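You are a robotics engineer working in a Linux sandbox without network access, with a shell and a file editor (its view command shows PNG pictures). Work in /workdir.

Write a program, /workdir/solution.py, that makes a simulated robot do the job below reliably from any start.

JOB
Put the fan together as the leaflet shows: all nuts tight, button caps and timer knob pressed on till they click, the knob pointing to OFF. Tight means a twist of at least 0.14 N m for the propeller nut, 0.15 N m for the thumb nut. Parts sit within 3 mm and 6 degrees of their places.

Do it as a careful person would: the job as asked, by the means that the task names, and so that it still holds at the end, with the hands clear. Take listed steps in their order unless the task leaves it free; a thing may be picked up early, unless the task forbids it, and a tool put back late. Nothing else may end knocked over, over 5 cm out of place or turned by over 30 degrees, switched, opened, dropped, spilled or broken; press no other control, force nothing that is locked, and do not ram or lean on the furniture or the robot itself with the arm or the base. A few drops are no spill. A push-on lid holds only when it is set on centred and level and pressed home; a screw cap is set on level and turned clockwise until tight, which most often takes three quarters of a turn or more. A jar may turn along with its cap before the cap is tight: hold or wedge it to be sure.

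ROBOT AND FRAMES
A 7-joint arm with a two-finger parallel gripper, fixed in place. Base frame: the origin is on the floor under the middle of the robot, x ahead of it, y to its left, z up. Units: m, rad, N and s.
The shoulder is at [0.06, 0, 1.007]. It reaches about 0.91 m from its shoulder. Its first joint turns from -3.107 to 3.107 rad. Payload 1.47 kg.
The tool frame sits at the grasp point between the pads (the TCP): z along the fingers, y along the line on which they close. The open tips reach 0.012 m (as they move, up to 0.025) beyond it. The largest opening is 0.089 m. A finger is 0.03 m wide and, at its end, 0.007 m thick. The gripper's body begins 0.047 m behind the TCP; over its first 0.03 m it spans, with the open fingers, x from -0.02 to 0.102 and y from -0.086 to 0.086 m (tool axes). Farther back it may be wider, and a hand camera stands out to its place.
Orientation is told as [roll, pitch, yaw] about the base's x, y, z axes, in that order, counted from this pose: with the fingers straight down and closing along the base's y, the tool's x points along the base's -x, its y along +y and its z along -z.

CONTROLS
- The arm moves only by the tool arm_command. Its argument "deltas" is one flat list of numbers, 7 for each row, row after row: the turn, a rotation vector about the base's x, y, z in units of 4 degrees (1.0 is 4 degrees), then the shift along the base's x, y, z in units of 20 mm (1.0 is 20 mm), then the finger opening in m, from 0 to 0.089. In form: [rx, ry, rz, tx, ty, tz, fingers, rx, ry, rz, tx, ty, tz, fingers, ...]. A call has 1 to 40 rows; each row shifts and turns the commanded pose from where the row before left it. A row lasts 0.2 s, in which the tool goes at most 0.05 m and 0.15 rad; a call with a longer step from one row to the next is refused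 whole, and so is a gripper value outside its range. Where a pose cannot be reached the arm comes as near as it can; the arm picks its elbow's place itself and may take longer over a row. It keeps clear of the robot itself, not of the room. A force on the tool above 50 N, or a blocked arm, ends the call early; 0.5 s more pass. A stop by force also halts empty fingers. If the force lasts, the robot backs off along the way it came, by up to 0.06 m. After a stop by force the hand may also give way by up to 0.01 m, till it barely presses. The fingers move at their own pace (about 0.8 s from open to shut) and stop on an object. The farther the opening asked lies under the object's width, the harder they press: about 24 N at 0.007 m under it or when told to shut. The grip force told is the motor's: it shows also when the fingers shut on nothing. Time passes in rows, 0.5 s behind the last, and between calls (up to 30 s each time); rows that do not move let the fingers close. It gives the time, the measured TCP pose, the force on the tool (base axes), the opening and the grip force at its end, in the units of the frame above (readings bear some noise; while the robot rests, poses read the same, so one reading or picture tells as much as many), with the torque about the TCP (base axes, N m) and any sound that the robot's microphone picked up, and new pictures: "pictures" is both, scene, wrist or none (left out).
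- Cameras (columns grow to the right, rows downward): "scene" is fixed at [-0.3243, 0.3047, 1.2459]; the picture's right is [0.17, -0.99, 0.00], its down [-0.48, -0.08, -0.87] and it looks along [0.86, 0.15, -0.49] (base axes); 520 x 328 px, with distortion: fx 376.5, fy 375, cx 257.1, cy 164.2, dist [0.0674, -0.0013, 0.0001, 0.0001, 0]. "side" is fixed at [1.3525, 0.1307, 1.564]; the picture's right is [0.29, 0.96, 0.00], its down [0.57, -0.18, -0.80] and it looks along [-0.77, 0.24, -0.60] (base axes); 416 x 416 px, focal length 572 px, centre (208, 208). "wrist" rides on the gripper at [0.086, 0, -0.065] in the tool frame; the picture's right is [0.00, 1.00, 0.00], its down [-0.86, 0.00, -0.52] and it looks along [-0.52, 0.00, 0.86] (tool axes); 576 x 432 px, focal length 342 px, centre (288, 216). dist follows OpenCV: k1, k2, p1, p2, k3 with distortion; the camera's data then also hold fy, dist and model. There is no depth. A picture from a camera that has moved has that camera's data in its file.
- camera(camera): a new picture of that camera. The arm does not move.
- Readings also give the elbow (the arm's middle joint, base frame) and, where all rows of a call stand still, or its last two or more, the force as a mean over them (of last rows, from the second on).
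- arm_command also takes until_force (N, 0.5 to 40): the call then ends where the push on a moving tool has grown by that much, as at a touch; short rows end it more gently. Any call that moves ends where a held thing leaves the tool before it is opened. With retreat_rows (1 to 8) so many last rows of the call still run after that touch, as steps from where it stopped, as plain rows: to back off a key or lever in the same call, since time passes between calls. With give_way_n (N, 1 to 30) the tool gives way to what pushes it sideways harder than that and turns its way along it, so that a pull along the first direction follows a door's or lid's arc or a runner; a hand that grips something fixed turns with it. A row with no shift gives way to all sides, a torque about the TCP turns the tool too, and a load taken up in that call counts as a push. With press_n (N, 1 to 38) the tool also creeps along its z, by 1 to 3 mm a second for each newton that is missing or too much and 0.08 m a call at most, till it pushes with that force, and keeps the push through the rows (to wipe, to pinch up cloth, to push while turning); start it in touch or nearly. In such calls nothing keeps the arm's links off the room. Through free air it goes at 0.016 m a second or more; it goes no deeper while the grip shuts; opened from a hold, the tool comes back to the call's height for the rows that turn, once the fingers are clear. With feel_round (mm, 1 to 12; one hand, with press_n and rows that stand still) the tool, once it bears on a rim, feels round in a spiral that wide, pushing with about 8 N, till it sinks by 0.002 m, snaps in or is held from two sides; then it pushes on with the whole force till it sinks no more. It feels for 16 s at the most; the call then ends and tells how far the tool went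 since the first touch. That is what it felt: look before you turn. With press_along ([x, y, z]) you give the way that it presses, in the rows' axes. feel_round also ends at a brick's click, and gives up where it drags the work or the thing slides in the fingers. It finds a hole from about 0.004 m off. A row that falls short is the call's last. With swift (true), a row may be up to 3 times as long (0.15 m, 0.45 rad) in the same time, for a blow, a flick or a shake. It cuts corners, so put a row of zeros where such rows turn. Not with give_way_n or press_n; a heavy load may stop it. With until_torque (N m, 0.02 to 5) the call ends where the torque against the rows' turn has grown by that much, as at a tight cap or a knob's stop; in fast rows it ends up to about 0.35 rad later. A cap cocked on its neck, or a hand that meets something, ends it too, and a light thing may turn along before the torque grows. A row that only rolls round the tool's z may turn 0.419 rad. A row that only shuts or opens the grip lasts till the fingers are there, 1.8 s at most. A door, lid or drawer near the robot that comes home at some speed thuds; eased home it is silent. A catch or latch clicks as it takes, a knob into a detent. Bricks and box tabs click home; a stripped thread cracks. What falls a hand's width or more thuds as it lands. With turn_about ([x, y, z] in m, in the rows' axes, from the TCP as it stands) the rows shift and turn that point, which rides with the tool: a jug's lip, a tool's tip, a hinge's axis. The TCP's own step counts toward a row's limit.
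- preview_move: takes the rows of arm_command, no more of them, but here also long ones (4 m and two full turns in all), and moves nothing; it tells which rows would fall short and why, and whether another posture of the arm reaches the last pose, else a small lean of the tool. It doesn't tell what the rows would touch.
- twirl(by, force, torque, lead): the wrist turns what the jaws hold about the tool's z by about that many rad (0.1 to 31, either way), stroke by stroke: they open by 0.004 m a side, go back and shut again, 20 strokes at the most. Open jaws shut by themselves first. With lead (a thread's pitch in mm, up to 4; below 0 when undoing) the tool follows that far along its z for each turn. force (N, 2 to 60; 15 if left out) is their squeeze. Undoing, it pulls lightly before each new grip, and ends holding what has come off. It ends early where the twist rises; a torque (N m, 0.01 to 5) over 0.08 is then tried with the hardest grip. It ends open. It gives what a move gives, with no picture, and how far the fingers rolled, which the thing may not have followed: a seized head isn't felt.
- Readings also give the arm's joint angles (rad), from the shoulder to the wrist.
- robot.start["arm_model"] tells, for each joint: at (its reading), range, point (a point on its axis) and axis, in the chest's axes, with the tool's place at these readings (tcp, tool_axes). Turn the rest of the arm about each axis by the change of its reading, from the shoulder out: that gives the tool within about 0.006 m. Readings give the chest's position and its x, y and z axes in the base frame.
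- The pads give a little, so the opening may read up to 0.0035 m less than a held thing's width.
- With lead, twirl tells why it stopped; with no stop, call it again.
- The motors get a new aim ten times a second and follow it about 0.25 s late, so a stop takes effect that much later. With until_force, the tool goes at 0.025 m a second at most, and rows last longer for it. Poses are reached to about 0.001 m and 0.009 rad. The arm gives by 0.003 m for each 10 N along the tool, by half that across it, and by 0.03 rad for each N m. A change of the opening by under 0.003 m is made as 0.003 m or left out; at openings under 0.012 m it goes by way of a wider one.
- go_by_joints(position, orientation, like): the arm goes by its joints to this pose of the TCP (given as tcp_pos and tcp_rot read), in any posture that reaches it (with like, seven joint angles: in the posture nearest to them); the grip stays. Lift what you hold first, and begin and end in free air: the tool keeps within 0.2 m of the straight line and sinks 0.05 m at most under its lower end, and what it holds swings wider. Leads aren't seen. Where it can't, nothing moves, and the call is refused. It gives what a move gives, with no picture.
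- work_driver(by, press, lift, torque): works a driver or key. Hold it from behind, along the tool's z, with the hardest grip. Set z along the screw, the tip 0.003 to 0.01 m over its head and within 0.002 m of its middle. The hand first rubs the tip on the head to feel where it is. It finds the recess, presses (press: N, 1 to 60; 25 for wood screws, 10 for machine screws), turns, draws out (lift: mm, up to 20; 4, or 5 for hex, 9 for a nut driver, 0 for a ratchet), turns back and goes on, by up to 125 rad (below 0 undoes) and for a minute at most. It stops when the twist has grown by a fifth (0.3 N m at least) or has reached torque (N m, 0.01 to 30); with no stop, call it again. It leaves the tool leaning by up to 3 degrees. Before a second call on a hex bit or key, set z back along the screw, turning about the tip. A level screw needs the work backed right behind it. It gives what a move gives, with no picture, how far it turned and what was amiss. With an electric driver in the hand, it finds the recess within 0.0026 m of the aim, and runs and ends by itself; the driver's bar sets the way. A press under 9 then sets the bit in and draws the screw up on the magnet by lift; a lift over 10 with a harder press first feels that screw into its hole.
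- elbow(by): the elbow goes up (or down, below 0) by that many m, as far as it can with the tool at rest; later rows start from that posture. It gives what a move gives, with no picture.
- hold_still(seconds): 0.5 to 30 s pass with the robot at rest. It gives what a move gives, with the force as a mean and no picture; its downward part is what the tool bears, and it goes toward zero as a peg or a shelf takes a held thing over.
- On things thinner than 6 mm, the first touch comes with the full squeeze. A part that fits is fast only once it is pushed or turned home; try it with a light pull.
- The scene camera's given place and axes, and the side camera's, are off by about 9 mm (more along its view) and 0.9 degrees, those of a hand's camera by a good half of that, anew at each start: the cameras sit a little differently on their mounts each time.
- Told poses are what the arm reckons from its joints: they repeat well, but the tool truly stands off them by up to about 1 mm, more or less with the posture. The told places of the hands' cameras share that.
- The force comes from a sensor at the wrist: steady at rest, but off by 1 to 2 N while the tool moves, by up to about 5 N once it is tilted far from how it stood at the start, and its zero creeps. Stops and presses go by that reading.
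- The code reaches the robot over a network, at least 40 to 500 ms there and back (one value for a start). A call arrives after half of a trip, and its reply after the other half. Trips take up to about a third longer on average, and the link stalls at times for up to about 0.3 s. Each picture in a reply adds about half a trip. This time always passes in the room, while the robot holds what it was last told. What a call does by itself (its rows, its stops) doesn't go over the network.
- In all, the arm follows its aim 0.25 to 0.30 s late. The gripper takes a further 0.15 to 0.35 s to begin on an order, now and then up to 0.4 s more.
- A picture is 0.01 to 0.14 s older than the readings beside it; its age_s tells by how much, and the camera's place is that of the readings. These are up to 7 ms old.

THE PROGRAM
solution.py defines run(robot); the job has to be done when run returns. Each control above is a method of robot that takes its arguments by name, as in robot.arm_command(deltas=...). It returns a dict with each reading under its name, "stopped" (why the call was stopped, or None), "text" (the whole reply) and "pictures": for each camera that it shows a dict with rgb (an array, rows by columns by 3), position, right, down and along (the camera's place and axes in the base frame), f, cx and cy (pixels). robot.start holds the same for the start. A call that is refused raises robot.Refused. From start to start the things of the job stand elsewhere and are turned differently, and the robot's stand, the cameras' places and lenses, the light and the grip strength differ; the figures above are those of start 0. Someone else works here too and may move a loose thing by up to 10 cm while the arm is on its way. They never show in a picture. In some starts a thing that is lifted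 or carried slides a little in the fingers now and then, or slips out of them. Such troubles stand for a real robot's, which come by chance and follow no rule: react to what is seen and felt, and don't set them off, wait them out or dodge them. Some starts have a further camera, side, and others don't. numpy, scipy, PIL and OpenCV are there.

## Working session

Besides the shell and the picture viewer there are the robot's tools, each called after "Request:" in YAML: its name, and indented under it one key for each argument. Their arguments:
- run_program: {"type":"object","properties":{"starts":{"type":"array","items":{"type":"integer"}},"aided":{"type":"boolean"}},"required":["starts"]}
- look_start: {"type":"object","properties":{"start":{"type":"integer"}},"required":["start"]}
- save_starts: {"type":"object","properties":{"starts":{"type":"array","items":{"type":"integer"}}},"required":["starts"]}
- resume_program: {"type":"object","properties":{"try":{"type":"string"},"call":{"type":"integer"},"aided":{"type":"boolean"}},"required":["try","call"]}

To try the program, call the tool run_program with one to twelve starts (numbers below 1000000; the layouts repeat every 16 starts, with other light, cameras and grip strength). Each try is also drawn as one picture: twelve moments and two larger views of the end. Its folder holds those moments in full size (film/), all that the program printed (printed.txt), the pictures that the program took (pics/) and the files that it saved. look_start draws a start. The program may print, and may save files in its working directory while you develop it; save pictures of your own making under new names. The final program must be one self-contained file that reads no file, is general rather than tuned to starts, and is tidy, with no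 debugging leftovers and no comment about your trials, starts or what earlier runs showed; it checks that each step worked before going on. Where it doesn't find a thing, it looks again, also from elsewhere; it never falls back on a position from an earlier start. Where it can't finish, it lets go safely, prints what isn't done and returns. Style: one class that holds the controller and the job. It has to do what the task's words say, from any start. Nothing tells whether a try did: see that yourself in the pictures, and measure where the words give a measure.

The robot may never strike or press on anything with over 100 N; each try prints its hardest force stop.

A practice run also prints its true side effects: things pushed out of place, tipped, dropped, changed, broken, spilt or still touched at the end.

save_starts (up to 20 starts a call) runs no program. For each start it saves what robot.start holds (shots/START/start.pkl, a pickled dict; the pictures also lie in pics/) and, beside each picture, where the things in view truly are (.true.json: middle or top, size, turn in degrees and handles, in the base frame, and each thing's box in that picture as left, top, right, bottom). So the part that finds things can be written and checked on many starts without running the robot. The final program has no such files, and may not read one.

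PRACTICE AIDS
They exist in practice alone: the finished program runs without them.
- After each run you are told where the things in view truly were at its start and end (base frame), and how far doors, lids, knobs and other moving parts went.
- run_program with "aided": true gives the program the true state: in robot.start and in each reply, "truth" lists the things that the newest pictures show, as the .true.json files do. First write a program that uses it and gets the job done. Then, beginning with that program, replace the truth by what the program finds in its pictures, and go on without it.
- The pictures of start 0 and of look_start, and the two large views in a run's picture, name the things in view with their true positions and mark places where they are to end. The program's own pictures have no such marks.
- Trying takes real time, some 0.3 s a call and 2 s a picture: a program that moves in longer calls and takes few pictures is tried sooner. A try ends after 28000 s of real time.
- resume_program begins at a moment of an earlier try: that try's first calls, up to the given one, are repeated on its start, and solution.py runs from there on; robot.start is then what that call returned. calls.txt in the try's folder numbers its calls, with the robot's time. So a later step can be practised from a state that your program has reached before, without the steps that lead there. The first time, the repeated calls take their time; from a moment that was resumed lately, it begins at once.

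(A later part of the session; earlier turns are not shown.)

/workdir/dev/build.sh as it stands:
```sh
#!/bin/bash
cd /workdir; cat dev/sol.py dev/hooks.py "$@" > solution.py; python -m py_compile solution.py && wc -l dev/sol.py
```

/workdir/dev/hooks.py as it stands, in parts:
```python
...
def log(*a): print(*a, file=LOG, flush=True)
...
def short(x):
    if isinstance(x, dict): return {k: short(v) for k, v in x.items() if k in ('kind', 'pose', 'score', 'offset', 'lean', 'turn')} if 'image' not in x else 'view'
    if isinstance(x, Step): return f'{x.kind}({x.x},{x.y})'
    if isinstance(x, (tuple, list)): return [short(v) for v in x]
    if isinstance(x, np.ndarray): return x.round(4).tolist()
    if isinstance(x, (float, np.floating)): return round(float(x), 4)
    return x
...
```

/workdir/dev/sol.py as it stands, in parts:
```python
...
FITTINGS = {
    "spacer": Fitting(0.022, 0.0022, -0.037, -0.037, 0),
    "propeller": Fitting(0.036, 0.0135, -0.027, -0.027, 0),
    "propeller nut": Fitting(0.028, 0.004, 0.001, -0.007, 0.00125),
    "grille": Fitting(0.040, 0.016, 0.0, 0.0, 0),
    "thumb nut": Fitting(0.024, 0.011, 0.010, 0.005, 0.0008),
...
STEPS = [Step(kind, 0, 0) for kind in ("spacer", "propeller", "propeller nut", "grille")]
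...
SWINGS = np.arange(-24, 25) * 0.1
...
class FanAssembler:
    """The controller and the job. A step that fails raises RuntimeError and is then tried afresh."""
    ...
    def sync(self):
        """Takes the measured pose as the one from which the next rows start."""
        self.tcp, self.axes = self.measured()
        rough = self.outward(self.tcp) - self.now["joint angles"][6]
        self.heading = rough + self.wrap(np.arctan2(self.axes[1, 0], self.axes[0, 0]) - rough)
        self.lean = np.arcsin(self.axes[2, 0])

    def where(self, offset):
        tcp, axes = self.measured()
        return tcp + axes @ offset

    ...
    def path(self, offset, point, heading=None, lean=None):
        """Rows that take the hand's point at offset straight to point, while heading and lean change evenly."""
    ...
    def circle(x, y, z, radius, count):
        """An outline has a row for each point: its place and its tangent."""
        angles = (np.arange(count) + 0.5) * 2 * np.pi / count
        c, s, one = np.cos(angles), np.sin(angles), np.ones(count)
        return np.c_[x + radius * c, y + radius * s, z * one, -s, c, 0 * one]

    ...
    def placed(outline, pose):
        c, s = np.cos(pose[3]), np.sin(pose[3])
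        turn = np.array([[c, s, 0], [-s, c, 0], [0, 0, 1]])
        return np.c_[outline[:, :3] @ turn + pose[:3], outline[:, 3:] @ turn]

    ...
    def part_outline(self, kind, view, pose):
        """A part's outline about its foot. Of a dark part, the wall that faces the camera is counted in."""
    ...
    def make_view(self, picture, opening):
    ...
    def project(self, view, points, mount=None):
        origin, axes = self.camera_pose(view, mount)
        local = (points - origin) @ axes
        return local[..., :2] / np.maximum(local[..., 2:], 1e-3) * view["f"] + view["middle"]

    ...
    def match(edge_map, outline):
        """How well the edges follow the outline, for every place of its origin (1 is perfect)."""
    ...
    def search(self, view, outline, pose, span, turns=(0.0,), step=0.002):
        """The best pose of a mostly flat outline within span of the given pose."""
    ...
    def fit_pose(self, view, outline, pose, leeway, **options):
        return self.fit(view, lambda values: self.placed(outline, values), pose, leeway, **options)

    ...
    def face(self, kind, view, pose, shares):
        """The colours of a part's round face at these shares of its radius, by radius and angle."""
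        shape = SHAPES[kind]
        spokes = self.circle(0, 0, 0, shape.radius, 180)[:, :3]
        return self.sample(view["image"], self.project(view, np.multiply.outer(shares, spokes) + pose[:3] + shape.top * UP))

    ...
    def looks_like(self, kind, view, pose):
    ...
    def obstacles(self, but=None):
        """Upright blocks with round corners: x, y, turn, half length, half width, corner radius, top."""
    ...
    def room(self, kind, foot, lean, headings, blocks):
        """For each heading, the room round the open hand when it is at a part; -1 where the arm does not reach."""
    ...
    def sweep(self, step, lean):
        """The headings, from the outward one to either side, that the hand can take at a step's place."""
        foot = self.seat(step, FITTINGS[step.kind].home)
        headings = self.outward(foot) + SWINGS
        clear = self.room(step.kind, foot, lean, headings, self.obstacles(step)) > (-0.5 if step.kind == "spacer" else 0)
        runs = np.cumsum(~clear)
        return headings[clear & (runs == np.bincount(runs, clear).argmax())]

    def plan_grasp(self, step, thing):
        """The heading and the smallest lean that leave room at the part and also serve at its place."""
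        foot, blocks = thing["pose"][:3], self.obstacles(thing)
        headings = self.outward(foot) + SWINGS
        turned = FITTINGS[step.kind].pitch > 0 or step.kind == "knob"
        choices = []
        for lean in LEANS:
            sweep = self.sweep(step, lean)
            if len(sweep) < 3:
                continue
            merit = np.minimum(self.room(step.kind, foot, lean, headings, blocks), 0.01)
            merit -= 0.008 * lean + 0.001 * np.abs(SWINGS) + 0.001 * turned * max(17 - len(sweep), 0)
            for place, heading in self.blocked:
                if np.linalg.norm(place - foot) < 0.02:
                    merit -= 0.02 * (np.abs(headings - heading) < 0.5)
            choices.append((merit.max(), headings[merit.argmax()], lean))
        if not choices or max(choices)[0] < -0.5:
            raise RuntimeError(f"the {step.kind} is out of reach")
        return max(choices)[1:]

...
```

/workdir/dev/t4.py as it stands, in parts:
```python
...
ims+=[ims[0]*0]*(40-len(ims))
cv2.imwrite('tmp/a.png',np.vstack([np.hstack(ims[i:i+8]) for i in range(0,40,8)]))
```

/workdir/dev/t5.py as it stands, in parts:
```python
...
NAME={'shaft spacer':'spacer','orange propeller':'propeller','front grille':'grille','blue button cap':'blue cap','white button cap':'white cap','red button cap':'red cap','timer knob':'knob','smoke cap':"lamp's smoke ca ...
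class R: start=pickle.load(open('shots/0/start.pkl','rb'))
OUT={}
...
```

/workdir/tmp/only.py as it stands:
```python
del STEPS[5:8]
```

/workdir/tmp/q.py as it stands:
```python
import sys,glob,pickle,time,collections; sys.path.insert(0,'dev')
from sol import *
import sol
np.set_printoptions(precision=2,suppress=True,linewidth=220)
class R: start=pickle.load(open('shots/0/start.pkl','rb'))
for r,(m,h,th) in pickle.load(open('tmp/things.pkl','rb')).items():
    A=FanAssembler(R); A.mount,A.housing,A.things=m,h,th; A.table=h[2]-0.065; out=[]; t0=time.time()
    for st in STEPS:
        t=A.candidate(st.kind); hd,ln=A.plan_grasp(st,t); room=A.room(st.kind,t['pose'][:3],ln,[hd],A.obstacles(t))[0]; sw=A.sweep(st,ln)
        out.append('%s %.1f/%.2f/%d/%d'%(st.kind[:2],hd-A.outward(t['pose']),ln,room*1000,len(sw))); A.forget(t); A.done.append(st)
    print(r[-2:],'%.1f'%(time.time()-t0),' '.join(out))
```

```bash
cd /workdir && python - <<'E'
s=open('dev/sol.py').read()
s=s.replace('''        clear = self.room(step.kind, foot, lean, headings, self.obstacles(step)) > (-0.5 if step.kind == "spacer" else 0)
''','''        in_well = foot[2] < self.housing[2] - 0.001
        clear = self.room(step.kind, foot, lean, headings, self.obstacles(step)) > (-0.5 if in_well else 0)
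''')
open('dev/sol.py','w').write(s)
E
dev/build.sh tmp/only.py; python tmp/q.py
```

```text
935 dev/sol.py
16 3.5 sp 0.0/0.00/9/49 pr 0.0/0.10/63/49 pr 0.5/0.00/10/49 gr 0.0/0.36/40/49 th 0.0/0.00/20/49 th -0.2/0.00/11/49 th 0.0/0.00/35/49 th 0.2/0.10/10/49 bl -0.6/0.00/11/22 wh 1.2/0.00/11/16 re 0.0/0.00/27/16 kn 0.0/0.28/40/16
17 3.2 sp 0.0/0.00/25/49 pr 0.0/0.20/66/31 pr 0.3/0.00/10/49 gr 0.0/0.60/35/31 th 0.0/0.00/15/49 th -0.3/0.60/10/17 th 0.0/0.00/46/49 th 0.0/0.36/48/19 bl 1.4/0.00/11/21 wh 0.7/0.10/11/14 re 0.0/0.20/11/11 kn 0.0/0.68/29/11
18 3.6 sp 0.0/0.00/22/49 pr 0.0/0.00/60/49 pr 0.0/0.00/12/49 gr 0.0/0.28/41/49 th -1.0/0.00/10/49 th 0.2/0.00/15/49 th 0.0/0.00/33/49 th 0.0/0.00/28/49 bl 0.4/0.00/13/21 wh -0.4/0.00/11/15 re 0.0/0.00/11/16 kn 0.0/0.00/39/19
19 3.1 sp -0.3/0.60/9/43 pr 0.0/0.10/59/49 pr 0.1/0.00/10/49 gr 0.0/0.36/40/49 th 0.0/0.00/19/49 th 0.3/0.00/10/49 th 0.3/0.00/11/49 th 0.0/0.00/28/49 bl -0.7/0.00/10/22 wh 0.0/0.00/36/16 re 0.0/0.00/11/16 kn 0.0/0.28/22/16
20 3.4 sp 0.0/0.00/16/49 pr 0.0/0.00/60/49 pr 0.1/0.00/10/49 gr 0.0/0.44/36/41 th 1.4/0.00/12/49 th 0.0/0.15/12/17 th 0.0/0.00/15/49 th -0.1/0.00/11/49 bl -0.5/0.00/11/21 wh 0.0/0.00/51/16 re 0.0/0.00/27/16 kn 0.0/0.28/24/14
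21 2.3 sp 0.1/0.00/10/49 pr 0.0/0.10/55/49 pr -0.6/0.00/12/49 gr 0.0/0.44/54/45 th 0.0/0.00/13/49 th 0.0/0.15/21/19 th 0.0/0.00/13/49 th 0.0/0.00/30/49 bl 0.0/0.00/11/30 wh 1.6/0.00/10/16 re 0.0/0.00/16/15 kn 0.0/0.44/15/14
22 3.1 sp 0.0/0.00/11/49 pr 0.0/0.00/64/49 pr 0.3/0.00/10/49 gr 0.0/0.28/40/49 th 0.1/0.00/12/49 th 0.1/0.00/10/49 th 0.0/0.00/13/49 th 0.1/0.00/12/49 bl 1.6/0.00/11/21 wh 1.5/0.00/11/15 re -0.5/0.00/12/16 kn 0.0/0.00/66/19
23 2.4 sp -0.9/0.00/10/49 pr 0.0/0.10/44/49 pr 0.0/0.00/42/49 gr 0.0/0.44/33/43 th 0.0/0.00/27/49 th 0.0/0.15/20/19 th 0.0/0.00/14/49 th 0.0/0.00/12/49 bl 0.0/0.00/21/20 wh 0.0/0.00/62/16 re 0.1/0.10/10/19 kn 0.2/0.44/13/14
24 2.2 sp 0.1/0.00/10/49 pr 0.0/0.28/57/39 pr -0.3/0.00/9/49 gr 0.0/0.68/28/33 th -0.8/0.00/12/49 th 0.0/0.44/11/19 th -0.2/0.00/11/49 th 0.0/0.10/12/21 bl 0.4/0.10/10/35 wh 0.1/0.00/11/15 re 0.0/0.10/11/3 kn 0.2/0.68/10/12
25 2.5 sp 0.0/0.00/11/49 pr 0.0/0.00/50/49 pr 0.0/0.00/17/49 gr 0.0/0.10/70/49 th 0.0/0.00/17/49 th 0.5/0.10/9/49 th 0.0/0.00/15/49 th 0.0/0.00/13/49 bl 0.2/0.00/11/30 wh 0.0/0.00/179/16 re 0.0/0.00/16/15 kn 0.0/0.00/24/19
26 3.4 sp -0.3/0.00/12/49 pr 0.0/0.10/55/49 pr 0.0/0.00/25/49 gr 0.0/0.36/49/49 th -0.8/0.00/12/49 th -0.6/0.36/10/31 th 0.0/0.00/12/49 th -0.1/0.00/11/49 bl 0.0/0.00/40/22 wh 0.7/0.10/10/18 re 0.2/0.15/10/20 kn -0.3/0.28/12/16
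27 2.9 sp 0.0/0.00/25/49 pr 0.0/0.15/67/49 pr 0.0/0.00/19/49 gr 0.0/0.60/55/39 th 0.0/0.52/11/49 th 0.0/0.15/11/19 th 0.0/0.00/44/49 th -0.1/0.00/11/49 bl 0.1/0.00/15/30 wh 0.8/0.00/11/16 re -0.3/0.00/11/15 kn 0.2/0.44/10/14
28 2.4 sp 0.0/0.00/16/49 pr 0.0/0.00/50/49 pr 0.1/0.00/10/49 gr 0.0/0.44/57/39 th 0.3/0.00/9/49 th 0.0/0.28/15/19 th 0.0/0.00/27/49 th 0.0/0.10/19/31 bl 0.6/0.10/11/35 wh -0.2/0.00/17/16 re 0.1/0.15/10/19 kn 0.0/0.60/71/14
29 2.8 sp 0.3/0.10/10/49 pr 0.0/0.00/51/49 pr -1.9/0.00/9/49 gr 0.0/0.28/39/49 th 0.0/0.00/11/49 th 0.0/0.10/16/23 th 0.0/0.00/15/49 th 0.0/0.00/33/49 bl 0.5/0.00/11/21 wh 0.0/0.00/22/15 re 0.0/0.00/11/16 kn 0.0/0.28/87/17
30 3.4 sp 0.0/0.00/33/49 pr 0.0/0.00/61/49 pr 0.0/0.00/20/49 gr 0.0/0.20/46/49 th 0.0/0.00/18/49 th -0.2/0.68/9/35 th 0.0/0.00/37/49 th 0.0/0.10/12/49 bl 0.7/0.00/11/20 wh 0.0/0.00/29/15 re -1.1/0.00/11/16 kn 0.1/0.10/10/20
31 3.4 sp -0.5/0.00/11/49 pr 0.0/0.15/65/45 pr 0.0/0.00/14/49 gr 0.0/0.68/29/33 th 0.0/0.00/11/49 th 0.1/0.44/10/19 th 0.1/0.10/9/49 th 0.0/0.10/16/19 bl 0.2/0.10/10/36 wh -0.8/0.00/10/15 re 0.0/0.15/18/12 kn 0.0/0.68/60/12
```

```bash
cd /workdir && python - <<'E'
s=open('dev/sol.py').read()
s=s.replace('''        turned = FITTINGS[step.kind].pitch > 0 or step.kind == "knob"
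''','''        wanted = 17 if FITTINGS[step.kind].pitch else 8
''').replace('''headings, blocks), 0.01)
            merit -= 0.008 * lean + 0.001 * np.abs(SWINGS) + 0.001 * turned * max(17 - len(sweep), 0)''','''headings, blocks), 0.008)
            merit -= 0.015 * lean + 0.0005 * np.abs(SWINGS) + 0.001 * max(wanted - len(sweep), 0)''')
open('dev/sol.py','w').write(s)
E
dev/build.sh tmp/only.py; python tmp/q.py
```

```text
935 dev/sol.py
16 3.5 sp 0.0/0.00/9/49 pr 0.0/0.10/63/49 pr 0.5/0.00/10/49 gr 0.0/0.36/40/49 th 0.0/0.00/20/49 th -0.2/0.00/11/49 th 0.0/0.00/35/49 th 0.9/0.00/7/49 bl -0.6/0.00/11/22 wh 1.2/0.00/11/16 re 0.0/0.00/27/16 kn 0.0/0.10/33/11
17 2.3 sp 0.0/0.00/25/49 pr 0.0/0.20/66/31 pr 0.2/0.00/8/49 gr 0.0/0.60/35/31 th 0.0/0.00/15/49 th -0.3/0.60/10/17 th 0.0/0.00/46/49 th 0.0/0.36/48/19 bl 1.3/0.00/9/21 wh 0.7/0.10/11/14 re 0.0/0.20/11/11 kn 0.0/0.44/27/8
18 2.3 sp 0.0/0.00/22/49 pr 0.0/0.00/60/49 pr 0.0/0.00/12/49 gr 0.0/0.28/41/49 th -1.0/0.00/10/49 th 0.2/0.00/15/49 th 0.0/0.00/33/49 th 0.0/0.00/28/49 bl 0.3/0.00/9/21 wh -0.3/0.00/9/15 re 0.0/0.00/11/16 kn 0.0/0.00/39/19
19 2.4 sp 0.4/0.00/4/49 pr 0.0/0.10/59/49 pr 0.0/0.00/9/49 gr 0.0/0.36/40/49 th 0.0/0.00/19/49 th 0.3/0.00/10/49 th 0.3/0.00/11/49 th 0.0/0.00/28/49 bl -0.7/0.00/10/22 wh 0.0/0.00/36/16 re 0.0/0.00/11/16 kn 0.0/0.10/23/11
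20 2.3 sp 0.0/0.00/16/49 pr 0.0/0.00/60/49 pr 0.0/0.00/9/49 gr 0.0/0.44/36/41 th 1.3/0.00/8/49 th 0.0/0.15/12/17 th 0.0/0.00/15/49 th 0.0/0.00/9/49 bl -0.4/0.00/9/21 wh 0.0/0.00/51/16 re 0.0/0.00/27/16 kn 0.0/0.28/24/14
21 3.2 sp 0.0/0.00/9/49 pr 0.0/0.10/55/49 pr -0.5/0.00/9/49 gr 0.0/0.44/54/45 th 0.0/0.00/13/49 th 0.0/0.15/21/19 th 0.0/0.00/13/49 th 0.0/0.00/30/49 bl 0.0/0.00/11/30 wh 1.6/0.00/10/16 re 0.0/0.00/16/15 kn 0.0/0.20/8/7
22 3.4 sp 0.0/0.00/11/49 pr 0.0/0.00/64/49 pr 0.1/0.00/8/49 gr 0.0/0.28/40/49 th 0.0/0.00/8/49 th 0.0/0.00/8/49 th 0.0/0.00/13/49 th 0.1/0.00/12/49 bl 1.5/0.00/9/21 wh 1.5/0.00/11/15 re -0.4/0.00/9/16 kn 0.0/0.00/66/19
23 2.3 sp -0.9/0.00/10/49 pr 0.0/0.10/44/49 pr 0.0/0.00/42/49 gr 0.0/0.44/33/43 th 0.0/0.00/27/49 th 0.0/0.15/20/19 th 0.0/0.00/14/49 th 0.0/0.00/12/49 bl 0.0/0.00/21/20 wh 0.0/0.00/62/16 re 1.0/0.00/9/15 kn 0.3/0.20/8/7
24 2.4 sp 0.0/0.00/9/49 pr 0.0/0.28/57/39 pr -0.3/0.00/9/49 gr 0.0/0.68/28/33 th -0.8/0.00/12/49 th 0.0/0.44/11/19 th -0.1/0.00/8/49 th 0.0/0.10/12/21 bl 0.3/0.00/8/21 wh 0.0/0.00/9/15 re 0.0/0.15/15/13 kn 0.2/0.36/8/8
25 3.1 sp 0.0/0.00/11/49 pr 0.0/0.00/50/49 pr 0.0/0.00/17/49 gr 0.0/0.10/70/49 th 0.0/0.00/17/49 th 0.5/0.10/9/49 th 0.0/0.00/15/49 th 0.0/0.00/13/49 bl -0.2/0.00/8/30 wh 0.0/0.00/179/16 re 0.0/0.00/16/15 kn 0.0/0.00/24/19
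26 2.9 sp 0.0/0.00/9/49 pr 0.0/0.10/55/49 pr 0.0/0.00/25/49 gr 0.0/0.36/49/49 th -0.7/0.00/9/49 th -0.6/0.36/10/31 th 0.0/0.00/12/49 th 0.0/0.00/9/49 bl 0.0/0.00/40/22 wh -2.2/0.00/10/16 re 0.7/0.00/7/16 kn 0.0/0.10/11/11
27 2.8 sp 0.0/0.00/25/49 pr 0.0/0.15/67/49 pr 0.0/0.00/19/49 gr 0.0/0.60/55/39 th 0.9/0.44/7/49 th 0.0/0.15/11/19 th 0.0/0.00/44/49 th -0.1/0.00/11/49 bl 0.1/0.00/15/30 wh 0.8/0.00/11/16 re -0.2/0.00/8/15 kn 0.1/0.20/9/7
28 2.4 sp 0.0/0.00/16/49 pr 0.0/0.00/50/49 pr 0.1/0.00/10/49 gr 0.0/0.44/57/39 th 0.2/0.00/8/49 th 0.0/0.28/15/19 th 0.0/0.00/27/49 th 0.0/0.10/19/31 bl 0.6/0.00/7/20 wh -0.2/0.00/17/16 re 0.1/0.10/8/19 kn 0.0/0.28/46/11
29 2.5 sp 0.4/0.00/9/49 pr 0.0/0.00/51/49 pr -1.9/0.00/9/49 gr 0.0/0.28/39/49 th 0.0/0.00/11/49 th 0.0/0.10/16/23 th 0.0/0.00/15/49 th 0.0/0.00/33/49 bl 0.4/0.00/7/21 wh 0.0/0.00/22/15 re 0.0/0.00/11/16 kn 0.0/0.10/79/8
30 2.8 sp 0.0/0.00/33/49 pr 0.0/0.00/61/49 pr 0.0/0.00/20/49 gr 0.0/0.20/46/49 th 0.0/0.00/18/49 th -0.2/0.36/5/41 th 0.0/0.00/37/49 th -0.1/0.00/8/49 bl 0.7/0.00/11/20 wh 0.0/0.00/29/15 re -1.1/0.00/11/16 kn 0.2/0.00/8/20
31 2.4 sp -0.4/0.00/8/49 pr 0.0/0.15/65/45 pr 0.0/0.00/14/49 gr 0.0/0.68/29/33 th 0.0/0.00/11/49 th 0.0/0.44/8/19 th 0.2/0.00/7/49 th 0.0/0.10/16/19 bl 0.8/0.00/7/21 wh -0.7/0.00/9/15 re 0.0/0.15/18/12 kn 0.0/0.36/45/7
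```

Request:
run_program:
  starts: [16,17]
  aided: true

```text
start 16: the program ran to its end; ended at 926 s after 430 calls; force stops 0; side effects: none; picture: runs/026_start16/film.png
truly, at the start (base frame, m): shaft spacer middle [0.297, 0.386, 0.745], turned 95.0 degrees; orange propeller middle [0.645, 0.419, 0.75], turned 39.0 degrees; front grille middle [0.55, 0.613, 0.757], turned 0.0 degrees; propeller nut middle [0.393, 0.44, 0.748], turned -11.0 degrees; thumb nut middle [0.141, 0.346, 0.751], turned -76.0 degrees; thumb nut middle [0.111, 0.423, 0.751], turned -170.0 degrees; thumb nut middle [0.336, 0.437, 0.751], turned 101.0 degrees; thumb nut middle [0.193, 0.384, 0.751], turned 174.0 degrees; red button cap middle [0.257, 0.37, 0.747], turned -173.0 degrees; white button cap middle [0.143, 0.483, 0.747], turned 65.0 degrees; blue button cap middle [0.469, 0.465, 0.747], turned 134.0 degrees; timer knob middle [0.438, 0.382, 0.749], turned 83.0 degrees
truly, at the end (base frame, m): shaft spacer middle [0.285, 0.562, 0.773], turned 113.0 degrees; orange propeller middle [0.645, 0.419, 0.75], turned 39.0 degrees; front grille middle [0.55, 0.613, 0.757], turned 0.0 degrees; propeller nut middle [0.393, 0.44, 0.748], turned -11.0 degrees; thumb nut middle [0.141, 0.346, 0.751], turned -76.0 degrees; thumb nut middle [0.111, 0.423, 0.751], turned -170.0 degrees; thumb nut middle [0.336, 0.437, 0.751], turned 101.0 degrees; thumb nut middle [0.193, 0.384, 0.751], turned 174.0 degrees; red button cap middle [0.257, 0.37, 0.747], turned -173.0 degrees; white button cap middle [0.143, 0.483, 0.747], turned 65.0 degrees; blue button cap middle [0.469, 0.465, 0.747], turned 134.0 degrees; timer knob middle [0.438, 0.382, 0.749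], turned 83.0 degrees; fan housing middle [0.312, 0.563, 0.781], turned 0.0 degrees
the propeller could not be picked up
the propeller could not be picked up
the propeller could not be picked up
Not done: propeller, propeller nut, grille, thumb nut, blue cap, white cap, red cap, knob - the propeller could not be picked up
done 1 sim 925.9 real 1084

start 17: the program ran to its end; ended at 813 s after 422 calls; force stops 0; side effects: none; picture: runs/026_start17/film.png
truly, at the start (base frame, m): shaft spacer middle [0.262, 0.456, 0.745], turned -172.0 degrees; orange propeller middle [0.638, 0.484, 0.75], turned -105.0 degrees; front grille middle [0.554, 0.686, 0.757], turned 2.0 degrees; propeller nut middle [0.093, 0.481, 0.748], turned -150.0 degrees; thumb nut middle [0.509, 0.467, 0.751], turned -148.0 degrees; thumb nut middle [0.139, 0.65, 0.751], turned 141.0 degrees; thumb nut middle [0.355, 0.439, 0.751], turned 80.0 degrees; thumb nut middle [0.169, 0.508, 0.751], turned -109.0 degrees; red button cap middle [0.283, 0.537, 0.747], turned 9.0 degrees; white button cap middle [0.468, 0.556, 0.747], turned 17.0 degrees; blue button cap middle [0.15, 0.583, 0.747], turned 166.0 degrees; timer knob middle [0.397, 0.514, 0.749], turned -111.0 degrees; filler cap middle [0.045, 0.51, 0.748], turned 0.0 degrees; smoke cap middle [0.09, 0.59, 0.754], turned 0.0 degrees; cork seal middle [-0.025, 0.51, 0.744], turned 0.0 degrees; fan housing middle [0.313, 0.665, 0.781], turned 0.0 degrees
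truly, at the end (base frame, m): shaft spacer middle [0.285, 0.665, 0.773], turned -168.0 degrees; orange propeller middle [0.638, 0.484, 0.75], turned -105.0 degrees; front grille middle [0.554, 0.686, 0.757], turned 2.0 degrees; propeller nut middle [0.093, 0.481, 0.748], turned -150.0 degrees; thumb nut middle [0.509, 0.467, 0.751], turned -148.0 degrees; thumb nut middle [0.139, 0.65, 0.751], turned 141.0 degrees; thumb nut middle [0.355, 0.439, 0.751], turned 80.0 degrees; thumb nut middle [0.169, 0.508, 0.751], turned -109.0 degrees; red button cap middle [0.283, 0.537, 0.747], turned 9.0 degrees; white button cap middle [0.468, 0.556, 0.747], turned 17.0 degrees; blue button cap middle [0.15, 0.583, 0.747], turned 166.0 degrees; timer knob middle [0.397, 0.514, 0.749], turned -111.0 degrees; fan housing middle [0.313, 0.665, 0.781], turned 0.0 degrees
the propeller could not be picked up
the propeller could not be picked up
the propeller could not be picked up
Not done: propeller, propeller nut, grille, thumb nut, blue cap, white cap, red cap, knob - the propeller could not be picked up
done 1 sim 813.1 real 949
```

```bash
cd /workdir && head -85 runs/026_start16/log.txt | cut -c1-260
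```

```text
>> find_housing [] t 0
  #1 picture
  #2 4.9 18  p [0.3261, 0.5145, 1.0148] r [-0.003, 0.543, -2.046] F [-0.2, -0.3, 0.3] T 0.0 op 0.089 0.0  
  #3 picture
<< find_housing  view 
  #4 11.2 15  p [0.2624, 0.5739, 0.9432] r [0.002, 0.101, -0.349] F [0.0, -0.3, -0.5] T 0.0 op 0.089 0.1  
  #5 picture
  #6 14.4 9  p [0.3815, 0.5428, 0.8772] r [-0.003, 0.297, -1.285] F [-0.2, -0.1, -0.4] T 0.0 op 0.089 0.1  
  #7 picture
  #8 16.1 1  p [0.3811, 0.5422, 0.9124] r [0.0, 0.3, -1.281] F [0.2, -0.1, -0.8] T 0.01 op 0.089 0.0  
  #9 18.4 7  p [0.2969, 0.5282, 0.92] r [0.007, 0.548, -1.99] F [0.0, -0.2, -0.1] T 0.01 op 0.089 0.0  
  #10 picture
  #11 21.6 9  p [0.3548, 0.5585, 0.8765] r [-0.004, 0.298, -2.879] F [0.3, -0.5, -0.1] T 0.03 op 0.089 0.1  
  #12 picture
  #13 23.3 1  p [0.3549, 0.5587, 0.9141] r [-0.002, 0.297, -2.878] F [0.3, -0.3, -0.2] T 0.02 op 0.089 0.0  
  #14 25.6 7  p [0.3263, 0.5551, 0.944] r [0.0, 0.101, 2.698] F [-0.2, -0.9, 0.2] T 0.01 op 0.089 0.1  
  #15 picture
<< calibrate  None [0.285, 0.5648, 0.8055, -0.0042] mount [0.0029, -0.0006, -0.0053, -0.001, -0.0084, -0.0068] TRUTH [0.313, 0.565] z 0.74 yaw 0.0 tilt 0
>> survey [] t 25.6
  #16 28.4 2  p [0.3264, 0.5551, 0.9438] r [0.0, 0.103, 2.7] F [-0.2, -1.0, 0.1] T 0.02 op 0.089 0.1  
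  #17 32.1 14  p [0.5471, 0.4854, 0.9598] r [0.004, 0.541, -2.354] F [0.0, -0.3, -0.1] T 0.01 op 0.089 0.1  
  #18 picture
  #19 36.3 5  p [0.4432, 0.3467, 0.9606] r [-0.003, 0.548, -2.405] F [0.0, -0.8, -0.2] T 0.05 op 0.089 0.1  
  #20 picture
  #21 40.1 7  p [0.2642, 0.3412, 0.96] r [0.003, 0.548, -2.108] F [0.0, -0.7, 0.0] T 0.03 op 0.089 0.1  
  #22 picture
  #23 44.8 7  p [0.0997, 0.3753, 0.9609] r [0.002, 0.537, -1.679] F [-0.1, -0.2, 0.3] T 0.0 op 0.089 0.1  
  #24 picture
  #25 48.7 5  p [0.0928, 0.546, 0.9607] r [-0.003, 0.546, -1.632] F [-0.4, -0.5, 0.0] T -0.02 op 0.089 0.0  
  #26 picture
<< survey  None [('grille', [0.5503, 0.6132], 1.0), ('propeller nut', [0.3939, 0.4392], 3.0), ('propeller', [0.6455, 0.4173], 2.0), ('blue cap', [0.4689, 0.4647], 2.9), ('knob', [0.4384, 0.3822], 2.6), ('white cap', [0.1433, 0.4821], 3.0), ('red cap', [0.2576,
>> do_step ['spacer(0,0)'] t 48.7
<< plan_grasp  [1.0199, 0.0] 
  #27 53.8 8  p [0.298, 0.3858, 0.9122] r [0.0, 0.004, -2.122] F [-0.3, -0.1, -0.2] T 0.01 op 0.0339 0.1  
  #28 picture
<< still_there [{'kind': 'spacer', 'pose': [0.2974, 0.3858, 0.7405, 0.0], 'score': 2.6389}, 0.08] True TRUTH [0.297, 0.386] z 0.74 yaw 95.0 tilt 0
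<< plan_grasp  [1.019, 0.0] 
  #29 60.2 4 {'until_force': 4} p [0.2971, 0.3853, 0.8027] r [0.002, -0.005, -2.121] F [0.1, -0.3, -0.3] T 0.0 op 0.0339 0.0  
<< descend  0.0001 
  #30 picture
<< still_there [{'kind': 'spacer', 'pose': [0.2974, 0.3858, 0.7405, 0.0], 'score': 2.6389}, 0.015] False TRUTH [0.373, 0.395] z 0.74 yaw 96.0 tilt 0
<< plan_grasp  [0.9001, 0.0] 
  #31 62.9 3  p [0.2965, 0.3856, 0.9107] r [0.002, -0.002, -2.121] F [-0.5, -0.6, -0.8] T 0.01 op 0.0339 0.0  
  #32 64.4 3  p [0.3727, 0.3945, 0.9128] r [0.0, 0.002, -2.243] F [-0.3, -0.5, -0.5] T 0.0 op 0.0339 0.0  
  #33 picture
<< still_there [{'kind': 'spacer', 'pose': [0.373, 0.3942, 0.7405, 0.0], 'score': 1.9722}, 0.08] True TRUTH [0.373, 0.395] z 0.74 yaw 96.0 tilt 0
<< plan_grasp  [0.8996, 0.0] 
  #34 70.9 4 {'until_force': 4} p [0.3727, 0.3943, 0.8022] r [0.0, 0.003, -2.241] F [-0.2, -0.8, -0.5] T 0.01 op 0.0339 0.1  
<< descend  -0.0004 
  #35 picture
<< still_there [{'kind': 'spacer', 'pose': [0.3731, 0.3946, 0.7405, 0.0], 'score': 2.9722}, 0.015] True TRUTH [0.373, 0.395] z 0.74 yaw 96.0 tilt 0
  #36 74.1 2 {'until_force': 4} p [0.3731, 0.395, 0.768] r [0.003, -0.005, -2.241] F [0.0, -0.5, -0.1] T 0.01 op 0.0339 0.0  
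<< descend  0.0004 
  #37 75.7 2  p [0.3731, 0.395, 0.7683] r [0.003, -0.005, -2.241] F [0.0, -0.6, 0.4] T 0.02 op 0.0221 22.4  
  #38 77.4 4  p [0.3724, 0.3944, 0.9141] r [0.003, -0.005, -2.241] F [-0.5, -0.4, -0.1] T -0.01 op 0.0221 23.0  
<< pick  None {'kind': 'spacer', 'offset': [-0.0002, -0.0, -0.0278], 'lean': 0.0, 'turn': -0.8996}
  #39 79.5 6  p [0.2843, 0.5657, 0.9134] r [-0.002, -0.004, -1.953] F [-0.6, -0.6, 0.2] T 0.01 op 0.0221 23.3  
  #40 picture
<< measure_load  None {'kind': 'spacer', 'offset': [-0.0014, -0.0008, -0.0284], 'lean': -0.0, 'turn': -0.8996} foot [0.2844, 0.564, 0.885] yaw 16.6 TRUTH [0.285, 0.565] z 0.885 yaw 112.0 tilt 0
<< track_housing  True [0.2851, 0.5643, 0.8055, -0.0038] mount  TRUTH [0.313, 0.565] z 0.74 yaw 0.0 tilt 0
  #41 83.4 3 {'until_force': 4} p [0.2858, 0.5652, 0.8602] r [-0.002, -0.003, -1.944] F [-0.2, -0.4, -0.1] T 0.01 op 0.0221 22.2  
<< descend  0.0003 
  #42 86.0 3 {'until_force': 4} p [0.2851, 0.5663, 0.8333] r [-0.002, 0.005, -1.953] F [-0.4, -0.6, 0.1] T 0.0 op 0.0221 23.0 STOP stopped in row 3: the force on the tool changed by as much a 
<< descend  0.0384 
  #43 97.2 8 {'press_n': 10, 'feel_round': 4} p [0.2848, 0.5622, 0.7957] r [-0.005, 0.024, -1.952] F [-0.4, -0.1, -0.4] T 0.0 op 0.0221 22.0 STOP stopped in row 8: it sank and bears again, or is held from t the tool went since the first touch: [-0.0001, -0.003
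  #44 99.0 2  p [0.2848, 0.5623, 0.7957] r [-0.005, 0.024, -1.952] F [-0.4, -0.2, -0.3] T 0.0 op 0.0339 0.1  
  #45 101.3 3  p [0.2851, 0.562, 0.9092] r [-0.005, 0.024, -1.952] F [-0.3, -0.3, -0.1] T 0.0 op 0.0339 0.0  
  #46 103.4 2  p [0.2878, 0.5714, 0.8856] r [-0.002, 0.102, -1.951] F [-0.1, -0.1, -0.3] T 0.01 op 0.0339 0.0  
  #47 picture
<< track_housing  True [0.2852, 0.5622, 0.8055, 0.0026] mount  TRUTH [0.312, 0.563] z 0.74 yaw 0.0 tilt 0
<< height_on_place  -0.0374 TRUTH [0.285, 0.562] z 0.768 yaw 113.0 tilt 0
<< do_step  None 
>> do_step ['propeller(0,0)'] t 103.4
<< plan_grasp  [0.6191, 0.1] 
  #48 105.4 1  p [0.2877, 0.5712, 0.9112] r [-0.002, 0.1, -1.951] F [-0.3, -0.4, -0.1] T 0.0 op 0.0339 0.1  
  #49 108.3 10  p [0.6453, 0.4158, 0.9243] r [0.002, 0.093, -2.522] F [-0.4, -0.1, -0.3] T -0.01 op 0.048 0.0  
  #50 picture
<< still_there [{'kind': 'propeller', 'pose': [0.6463, 0.4168, 0.7405, -0.0], 'score': 2.9583}, 0.08] True TRUTH [0.645, 0.419] z 0.74 yaw 39.0 tilt 0
<< plan_grasp  [0.6179, 0.1] 
  #51 114.8 4 {'until_force': 4} p [0.6454, 0.4169, 0.8147] r [-0.004, 0.1, -2.52] F [-0.1, -0.1, -0.3] T 0.01 op 0.048 0.1  
<< descend  0.0001 
  #52 picture
<< still_there [{'kind': 'propeller', 'pose': [0.6463, 0.4168, 0.7405, -0.0], 'score': 2.9583}, 0.015] False TRUTH [0.645, 0.419] z 0.74 yaw 39.0 tilt 0
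>> survey [] t 114.8
  #53 117.8 2  p [0.6461, 0.4167, 0.815] r [0.002, 0.103, -2.524] F [-0.2, -0.3, -0.4] T 0.0 op 0.0883 0.1  
```

```bash
cd /workdir && ls runs/026_start16/pics | head -30; cat runs/026_start16/pics/$(ls runs/026_start16/pics | grep json | sed -n 8p); head -5 runs/026_start16/calls.txt | cut -c1-200; grep -n camera runs/026_start16/calls.txt | head -22 | cut -c1-150
```

```text
000_scene.json
000_scene.png
000_side.json
000_side.png
000_wrist.json
000_wrist.png
001_scene.json
001_scene.png
003_wrist.json
003_wrist.png
006_wrist.json
006_wrist.png
008_wrist.json
008_wrist.png
012_wrist.json
012_wrist.png
014_wrist.json
014_wrist.png
018_wrist.json
018_wrist.png
022_wrist.json
022_wrist.png
024_wrist.json
024_wrist.png
027_wrist.json
027_wrist.png
029_wrist.json
029_wrist.png
032_wrist.json
032_wrist.png
{"position": [0.3134, 0.5645, 1.0201], "right": [0.9126, -0.4089, 0.0049], "down": [-0.4089, -0.9126, -0.0043], "along": [0.0062, 0.0018, -1.0], "f": 341.5, "cx": 288.0, "cy": 216.0, "age_s": 0.02}1 0.2 s camera
2 4.9 s arm_command
3 5.2 s camera
4 11.2 s arm_command
5 11.6 s camera
1:1 0.2 s camera
3:3 5.2 s camera
5:5 11.6 s camera
7:7 14.8 s camera
10:10 18.7 s camera
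12:12 21.9 s camera
15:15 25.9 s camera
18:18 32.5 s camera
20:20 36.6 s camera
22:22 40.4 s camera
24:24 45.2 s camera
26:26 49.0 s camera
28:28 54.1 s camera
30:30 60.5 s camera
33:33 64.7 s camera
35:35 71.3 s camera
40:40 79.8 s camera
47:47 103.7 s camera
50:50 108.6 s camera
52:52 115.1 s camera
56:56 123.0 s camera
58:58 128.0 s camera
```

```bash
cd /workdir && cat > dev/off.py <<'E'
import sys,glob,pickle,json,re,os; sys.path.insert(0,'dev')
from sol import *
import sol
np.set_printoptions(precision=4,suppress=True,linewidth=220)
class R: start=pickle.load(open('shots/0/start.pkl','rb'))
def load(run):
    """list of states at each wrist picture, rebuilt from log.txt"""
    run=glob.glob(f'runs/*{run}')[-1] if not run.startswith('runs') else run
    files=sorted(glob.glob(run+'/pics/*.png')); files=[f for f in files if '/000_' not in f]
    S={}; st=dict(mount=np.zeros(6),housing=None,done=[],load=None); k=0; L=open(run+'/log.txt').read().split('\n')
    for i,l in enumerate(L):
        m=re.match(r'  #(\d+) .* p (\[.*?\]) r (\[.*?\]) .* op (\S+)',l)
        if m: st.update(p=eval(m[2]),r=eval(m[3]),op=float(m[4]))
        m=re.match(r'<< (calibrate  None|track_housing  \w+) (\[.*?\]) mount (\[.*?\])?',l)
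        if m:
            st['housing']=np.array(eval(m[2]))
            if m[3]: st['mount']=np.array(eval(m[3]))
        if l.startswith('>> do_step'): st['step']=l.split("'")[1]
        if l.startswith('<< do_step'): st['done']=st['done']+[st['step']]
        if l.startswith('<< pick'): st['load']=eval(l[l.index('{'):])
        m=re.match(r'  #(\d+) picture',l)
        if m:
            if k<len(files): S[int(m[1])]=dict(st,file=files[k],next=L[i+1])
            k+=1
    return S
def setup(s):
    A=FanAssembler(R); A.mount=s['mount']; A.housing=s['housing']; A.table=A.housing[2]-0.065
    A.done=[x for x in STEPS if f'{x.kind}({x.x},{x.y})' in s['done']]
    A.now=dict(R.start,tcp_pos=s['p'],tcp_rot=s['r'],opening=s['op']); A.sync()
    pic=json.load(open(s['file'][:-3]+'json')); pic['rgb']=cv2.imread(s['file'])[...,::-1].copy()
    v=A.make_view(pic,s['op']); v['rgb']=pic['rgb']
    return A,v
def crop(A,v,outline,size=130,scale=3,text='',colour=(0,255,255),gain=1):
    px=A.project(v,outline[:,:3]); m=(px.max(0)+px.min(0))/2
    im=v['rgb'][...,::-1].copy(); 
    if gain!=1: im=(255*(im/255.)**(1/gain)).astype(np.uint8)
    im[v['free']==0,0]//=2
    im=cv2.resize(cv2.getRectSubPix(im,(size,size),tuple(map(float,m))),None,fx=scale,fy=scale,interpolation=cv2.INTER_CUBIC)
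    for p in (px-m)*scale+size*scale/2-0.5: cv2.circle(im,tuple(np.round(p).astype(int)),1 if scale>2 else 0,colour,-1)
    cv2.putText(im,text,(3,14),0,0.45,(0,0,255),1); return im
def sheet(ims,cols):
    ims=[cv2.resize(i,ims[0].shape[1::-1]) for i in ims]; ims+=[ims[0]*0]*(-len(ims)%cols)
    cv2.imwrite('tmp/a.png',np.vstack([np.hstack(ims[i:i+cols]) for i in range(0,len(ims),cols)]))
E
cat > tmp/q.py <<'E'
exec(open('dev/off.py').read())
ims=[]
for run in('026_start16','026_start17'):
    S=load(run)
    for n,s in list(S.items())[:26]:
        if 'measure_load' in s['next']:
            A,v=setup(s); ld=s['load']; foot=A.where(np.array(ld['offset'])); pose=np.r_[foot,0]
            O=A.part_outline(ld['kind'],v,pose); ims.append(crop(A,v,A.placed(O,pose),text=s['next'][:20],gain=1.8)); print(s['next'])
        if "'propeller'" in s['next'] and 'still' in s['next'] and len(ims)%4:
            A,v=setup(s); pose=np.array(eval(re.search(r"'pose': (\[.*?\])",s['next'])[1])); O=A.part_outline('propeller',v,pose)
            p,q=A.fit_pose(v,O,pose,(0.002,0.002,1e-5,1e-5)); print(n,q,p-pose,A.looks_like('propeller',v,p),np.median(A.face('propeller',v,p,(0.08,0.6,0.82)),axis=1).tolist())
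            ims.append(crop(A,v,A.placed(O,p),size=195,scale=2,text='%.2f'%q))
sheet(ims,4)
E
python tmp/q.py
```

```text
<< measure_load  None {'kind': 'spacer', 'offset': [-0.0014, -0.0008, -0.0284], 'lean': -0.0, 'turn': -0.8996} foot [0.2844, 0.564, 0.885] yaw 16.6 TRUTH [0.285, 0.565] z 0.885 yaw 112.0 tilt 0
50 1.0 [ 0. -0.  0. -0.] True [[28.945281982421875, 7.874875068664551, 2.1089367866516113], [176.24053955078125, 117.06631469726562, 74.63236999511719], [173.8590087890625, 115.35610961914062, 73.88163757324219]]
52 0.6527777777777778 [-0.0002 -0.0001 -0.      0.    ] True [[19.575002670288086, 2.5243544578552246, 0.5860741138458252], [129.94915771484375, 77.81829833984375, 37.706939697265625], [118.273681640625, 69.52095031738281, 29.24161720275879]]
66 1.0 [-0.     -0.0001  0.     -0.    ] True [[32.727752685546875, 7.886481285095215, 2.6234235763549805], [187.9192352294922, 126.83648681640625, 80.54265594482422], [184.54441833496094, 122.85787200927734, 78.77716064453125]]
<< measure_load  None {'kind': 'spacer', 'offset': [-0.0008, -0.0001, -0.0285], 'lean': -0.0, 'turn': -1.1545} foot [0.285, 0.6652, 0.8851] yaw 5.0 TRUTH [0.284, 0.665] z 0.885 yaw -168.0 tilt 0
48 0.9444444444444444 [ 0. -0.  0. -0.] True [[34.165748596191406, 8.68565845489502, 1.908192753791809], [174.60287475585938, 110.4337387084961, 69.9024658203125], [174.5904541015625, 109.81006622314453, 66.9192886352539]]
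50 0.5694444444444444 [ 0.0005 -0.0004  0.     -0.    ] True [[14.490997314453125, 2.001771926879883, 0.8124150037765503], [114.02758026123047, 65.28425598144531, 24.76571273803711], [110.39741516113281, 62.29151916503906, 22.563316345214844]]
64 0.875 [ 0.0001  0.      0.     -0.    ] True [[30.642654418945312, 7.612709045410156, 1.9844460487365723], [169.19580078125, 108.40850830078125, 67.28276062011719], [167.6186065673828, 105.88334655761719, 64.53734588623047]]
```

View /workdir/tmp/a.png

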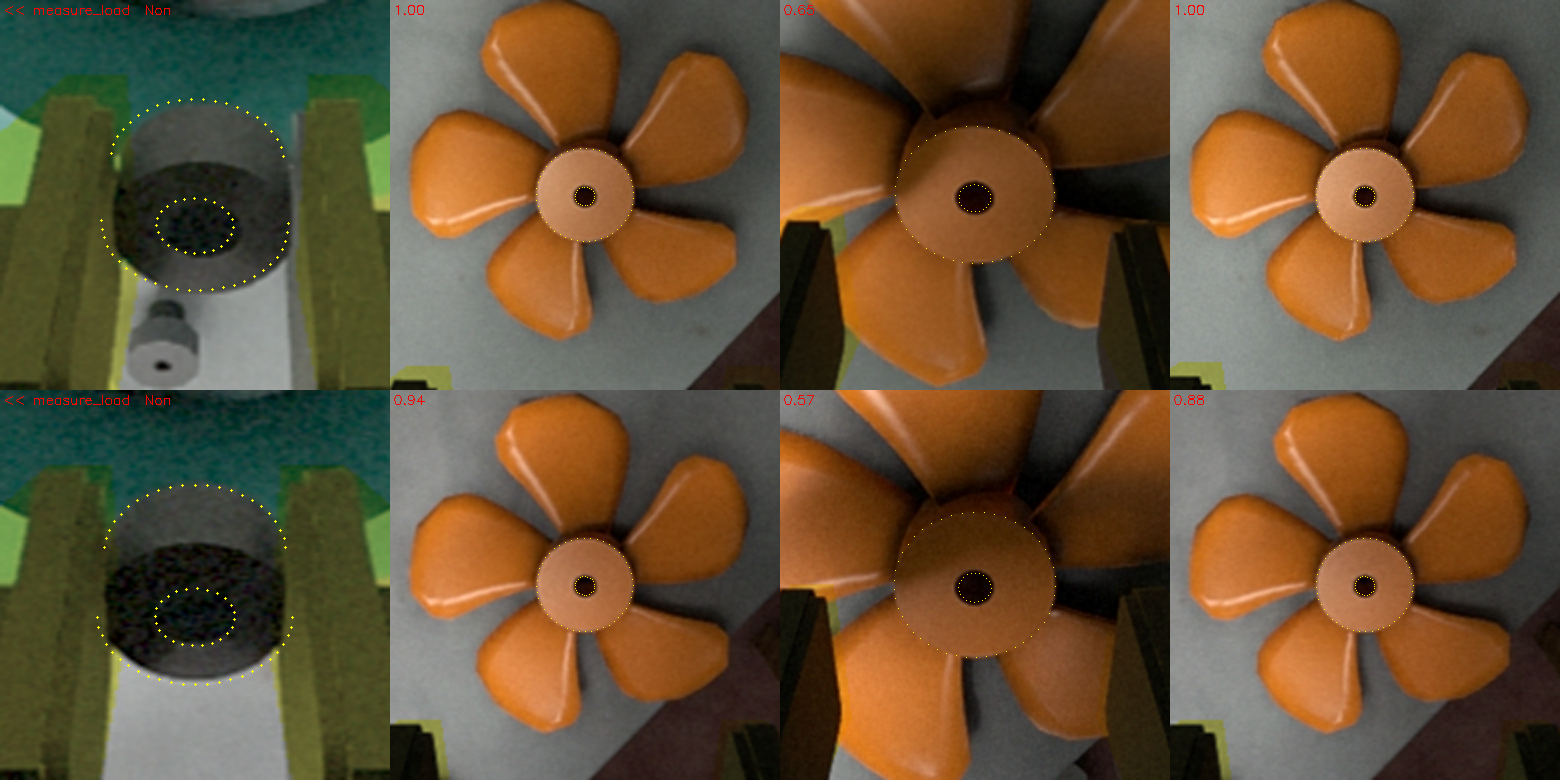

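```bash
cd /workdir && cat > tmp/q.py <<'E'
exec(open('dev/off.py').read())
ims=[]
for run in('026_start16','026_start17'):
    S=load(run)
    for n,s in list(S.items())[:26]:
        if 'measure_load' in s['next']:
            A,v=setup(s); ld=s['load']; foot=A.where(np.array(ld['offset'])); pose=np.r_[foot,0]; v['free'][:]=1
            O=np.vstack([A.circle(0,0,z,r,32) for z,r in((0,0.011),(0.01,0.011),(0.01,0.0045))]); ims.append(crop(A,v,A.placed(O,pose),size=100,scale=7.5,gain=2.2)); print(A.mount,foot,v['origin'],s['file'])
sheet(ims,2)
E
python tmp/q.py
```

```text
[ 0.0029 -0.0006 -0.0053 -0.001  -0.0084 -0.0068] [0.2841 0.5654 0.8856] [0.3171 0.645  0.9782] runs/026_start16/pics/050_wrist.png
[ 0.0004  0.0014 -0.0003 -0.005   0.0009  0.0019] [0.2851 0.6658 0.8862] [0.3132 0.7479 0.9783] runs/026_start17/pics/048_wrist.png
```

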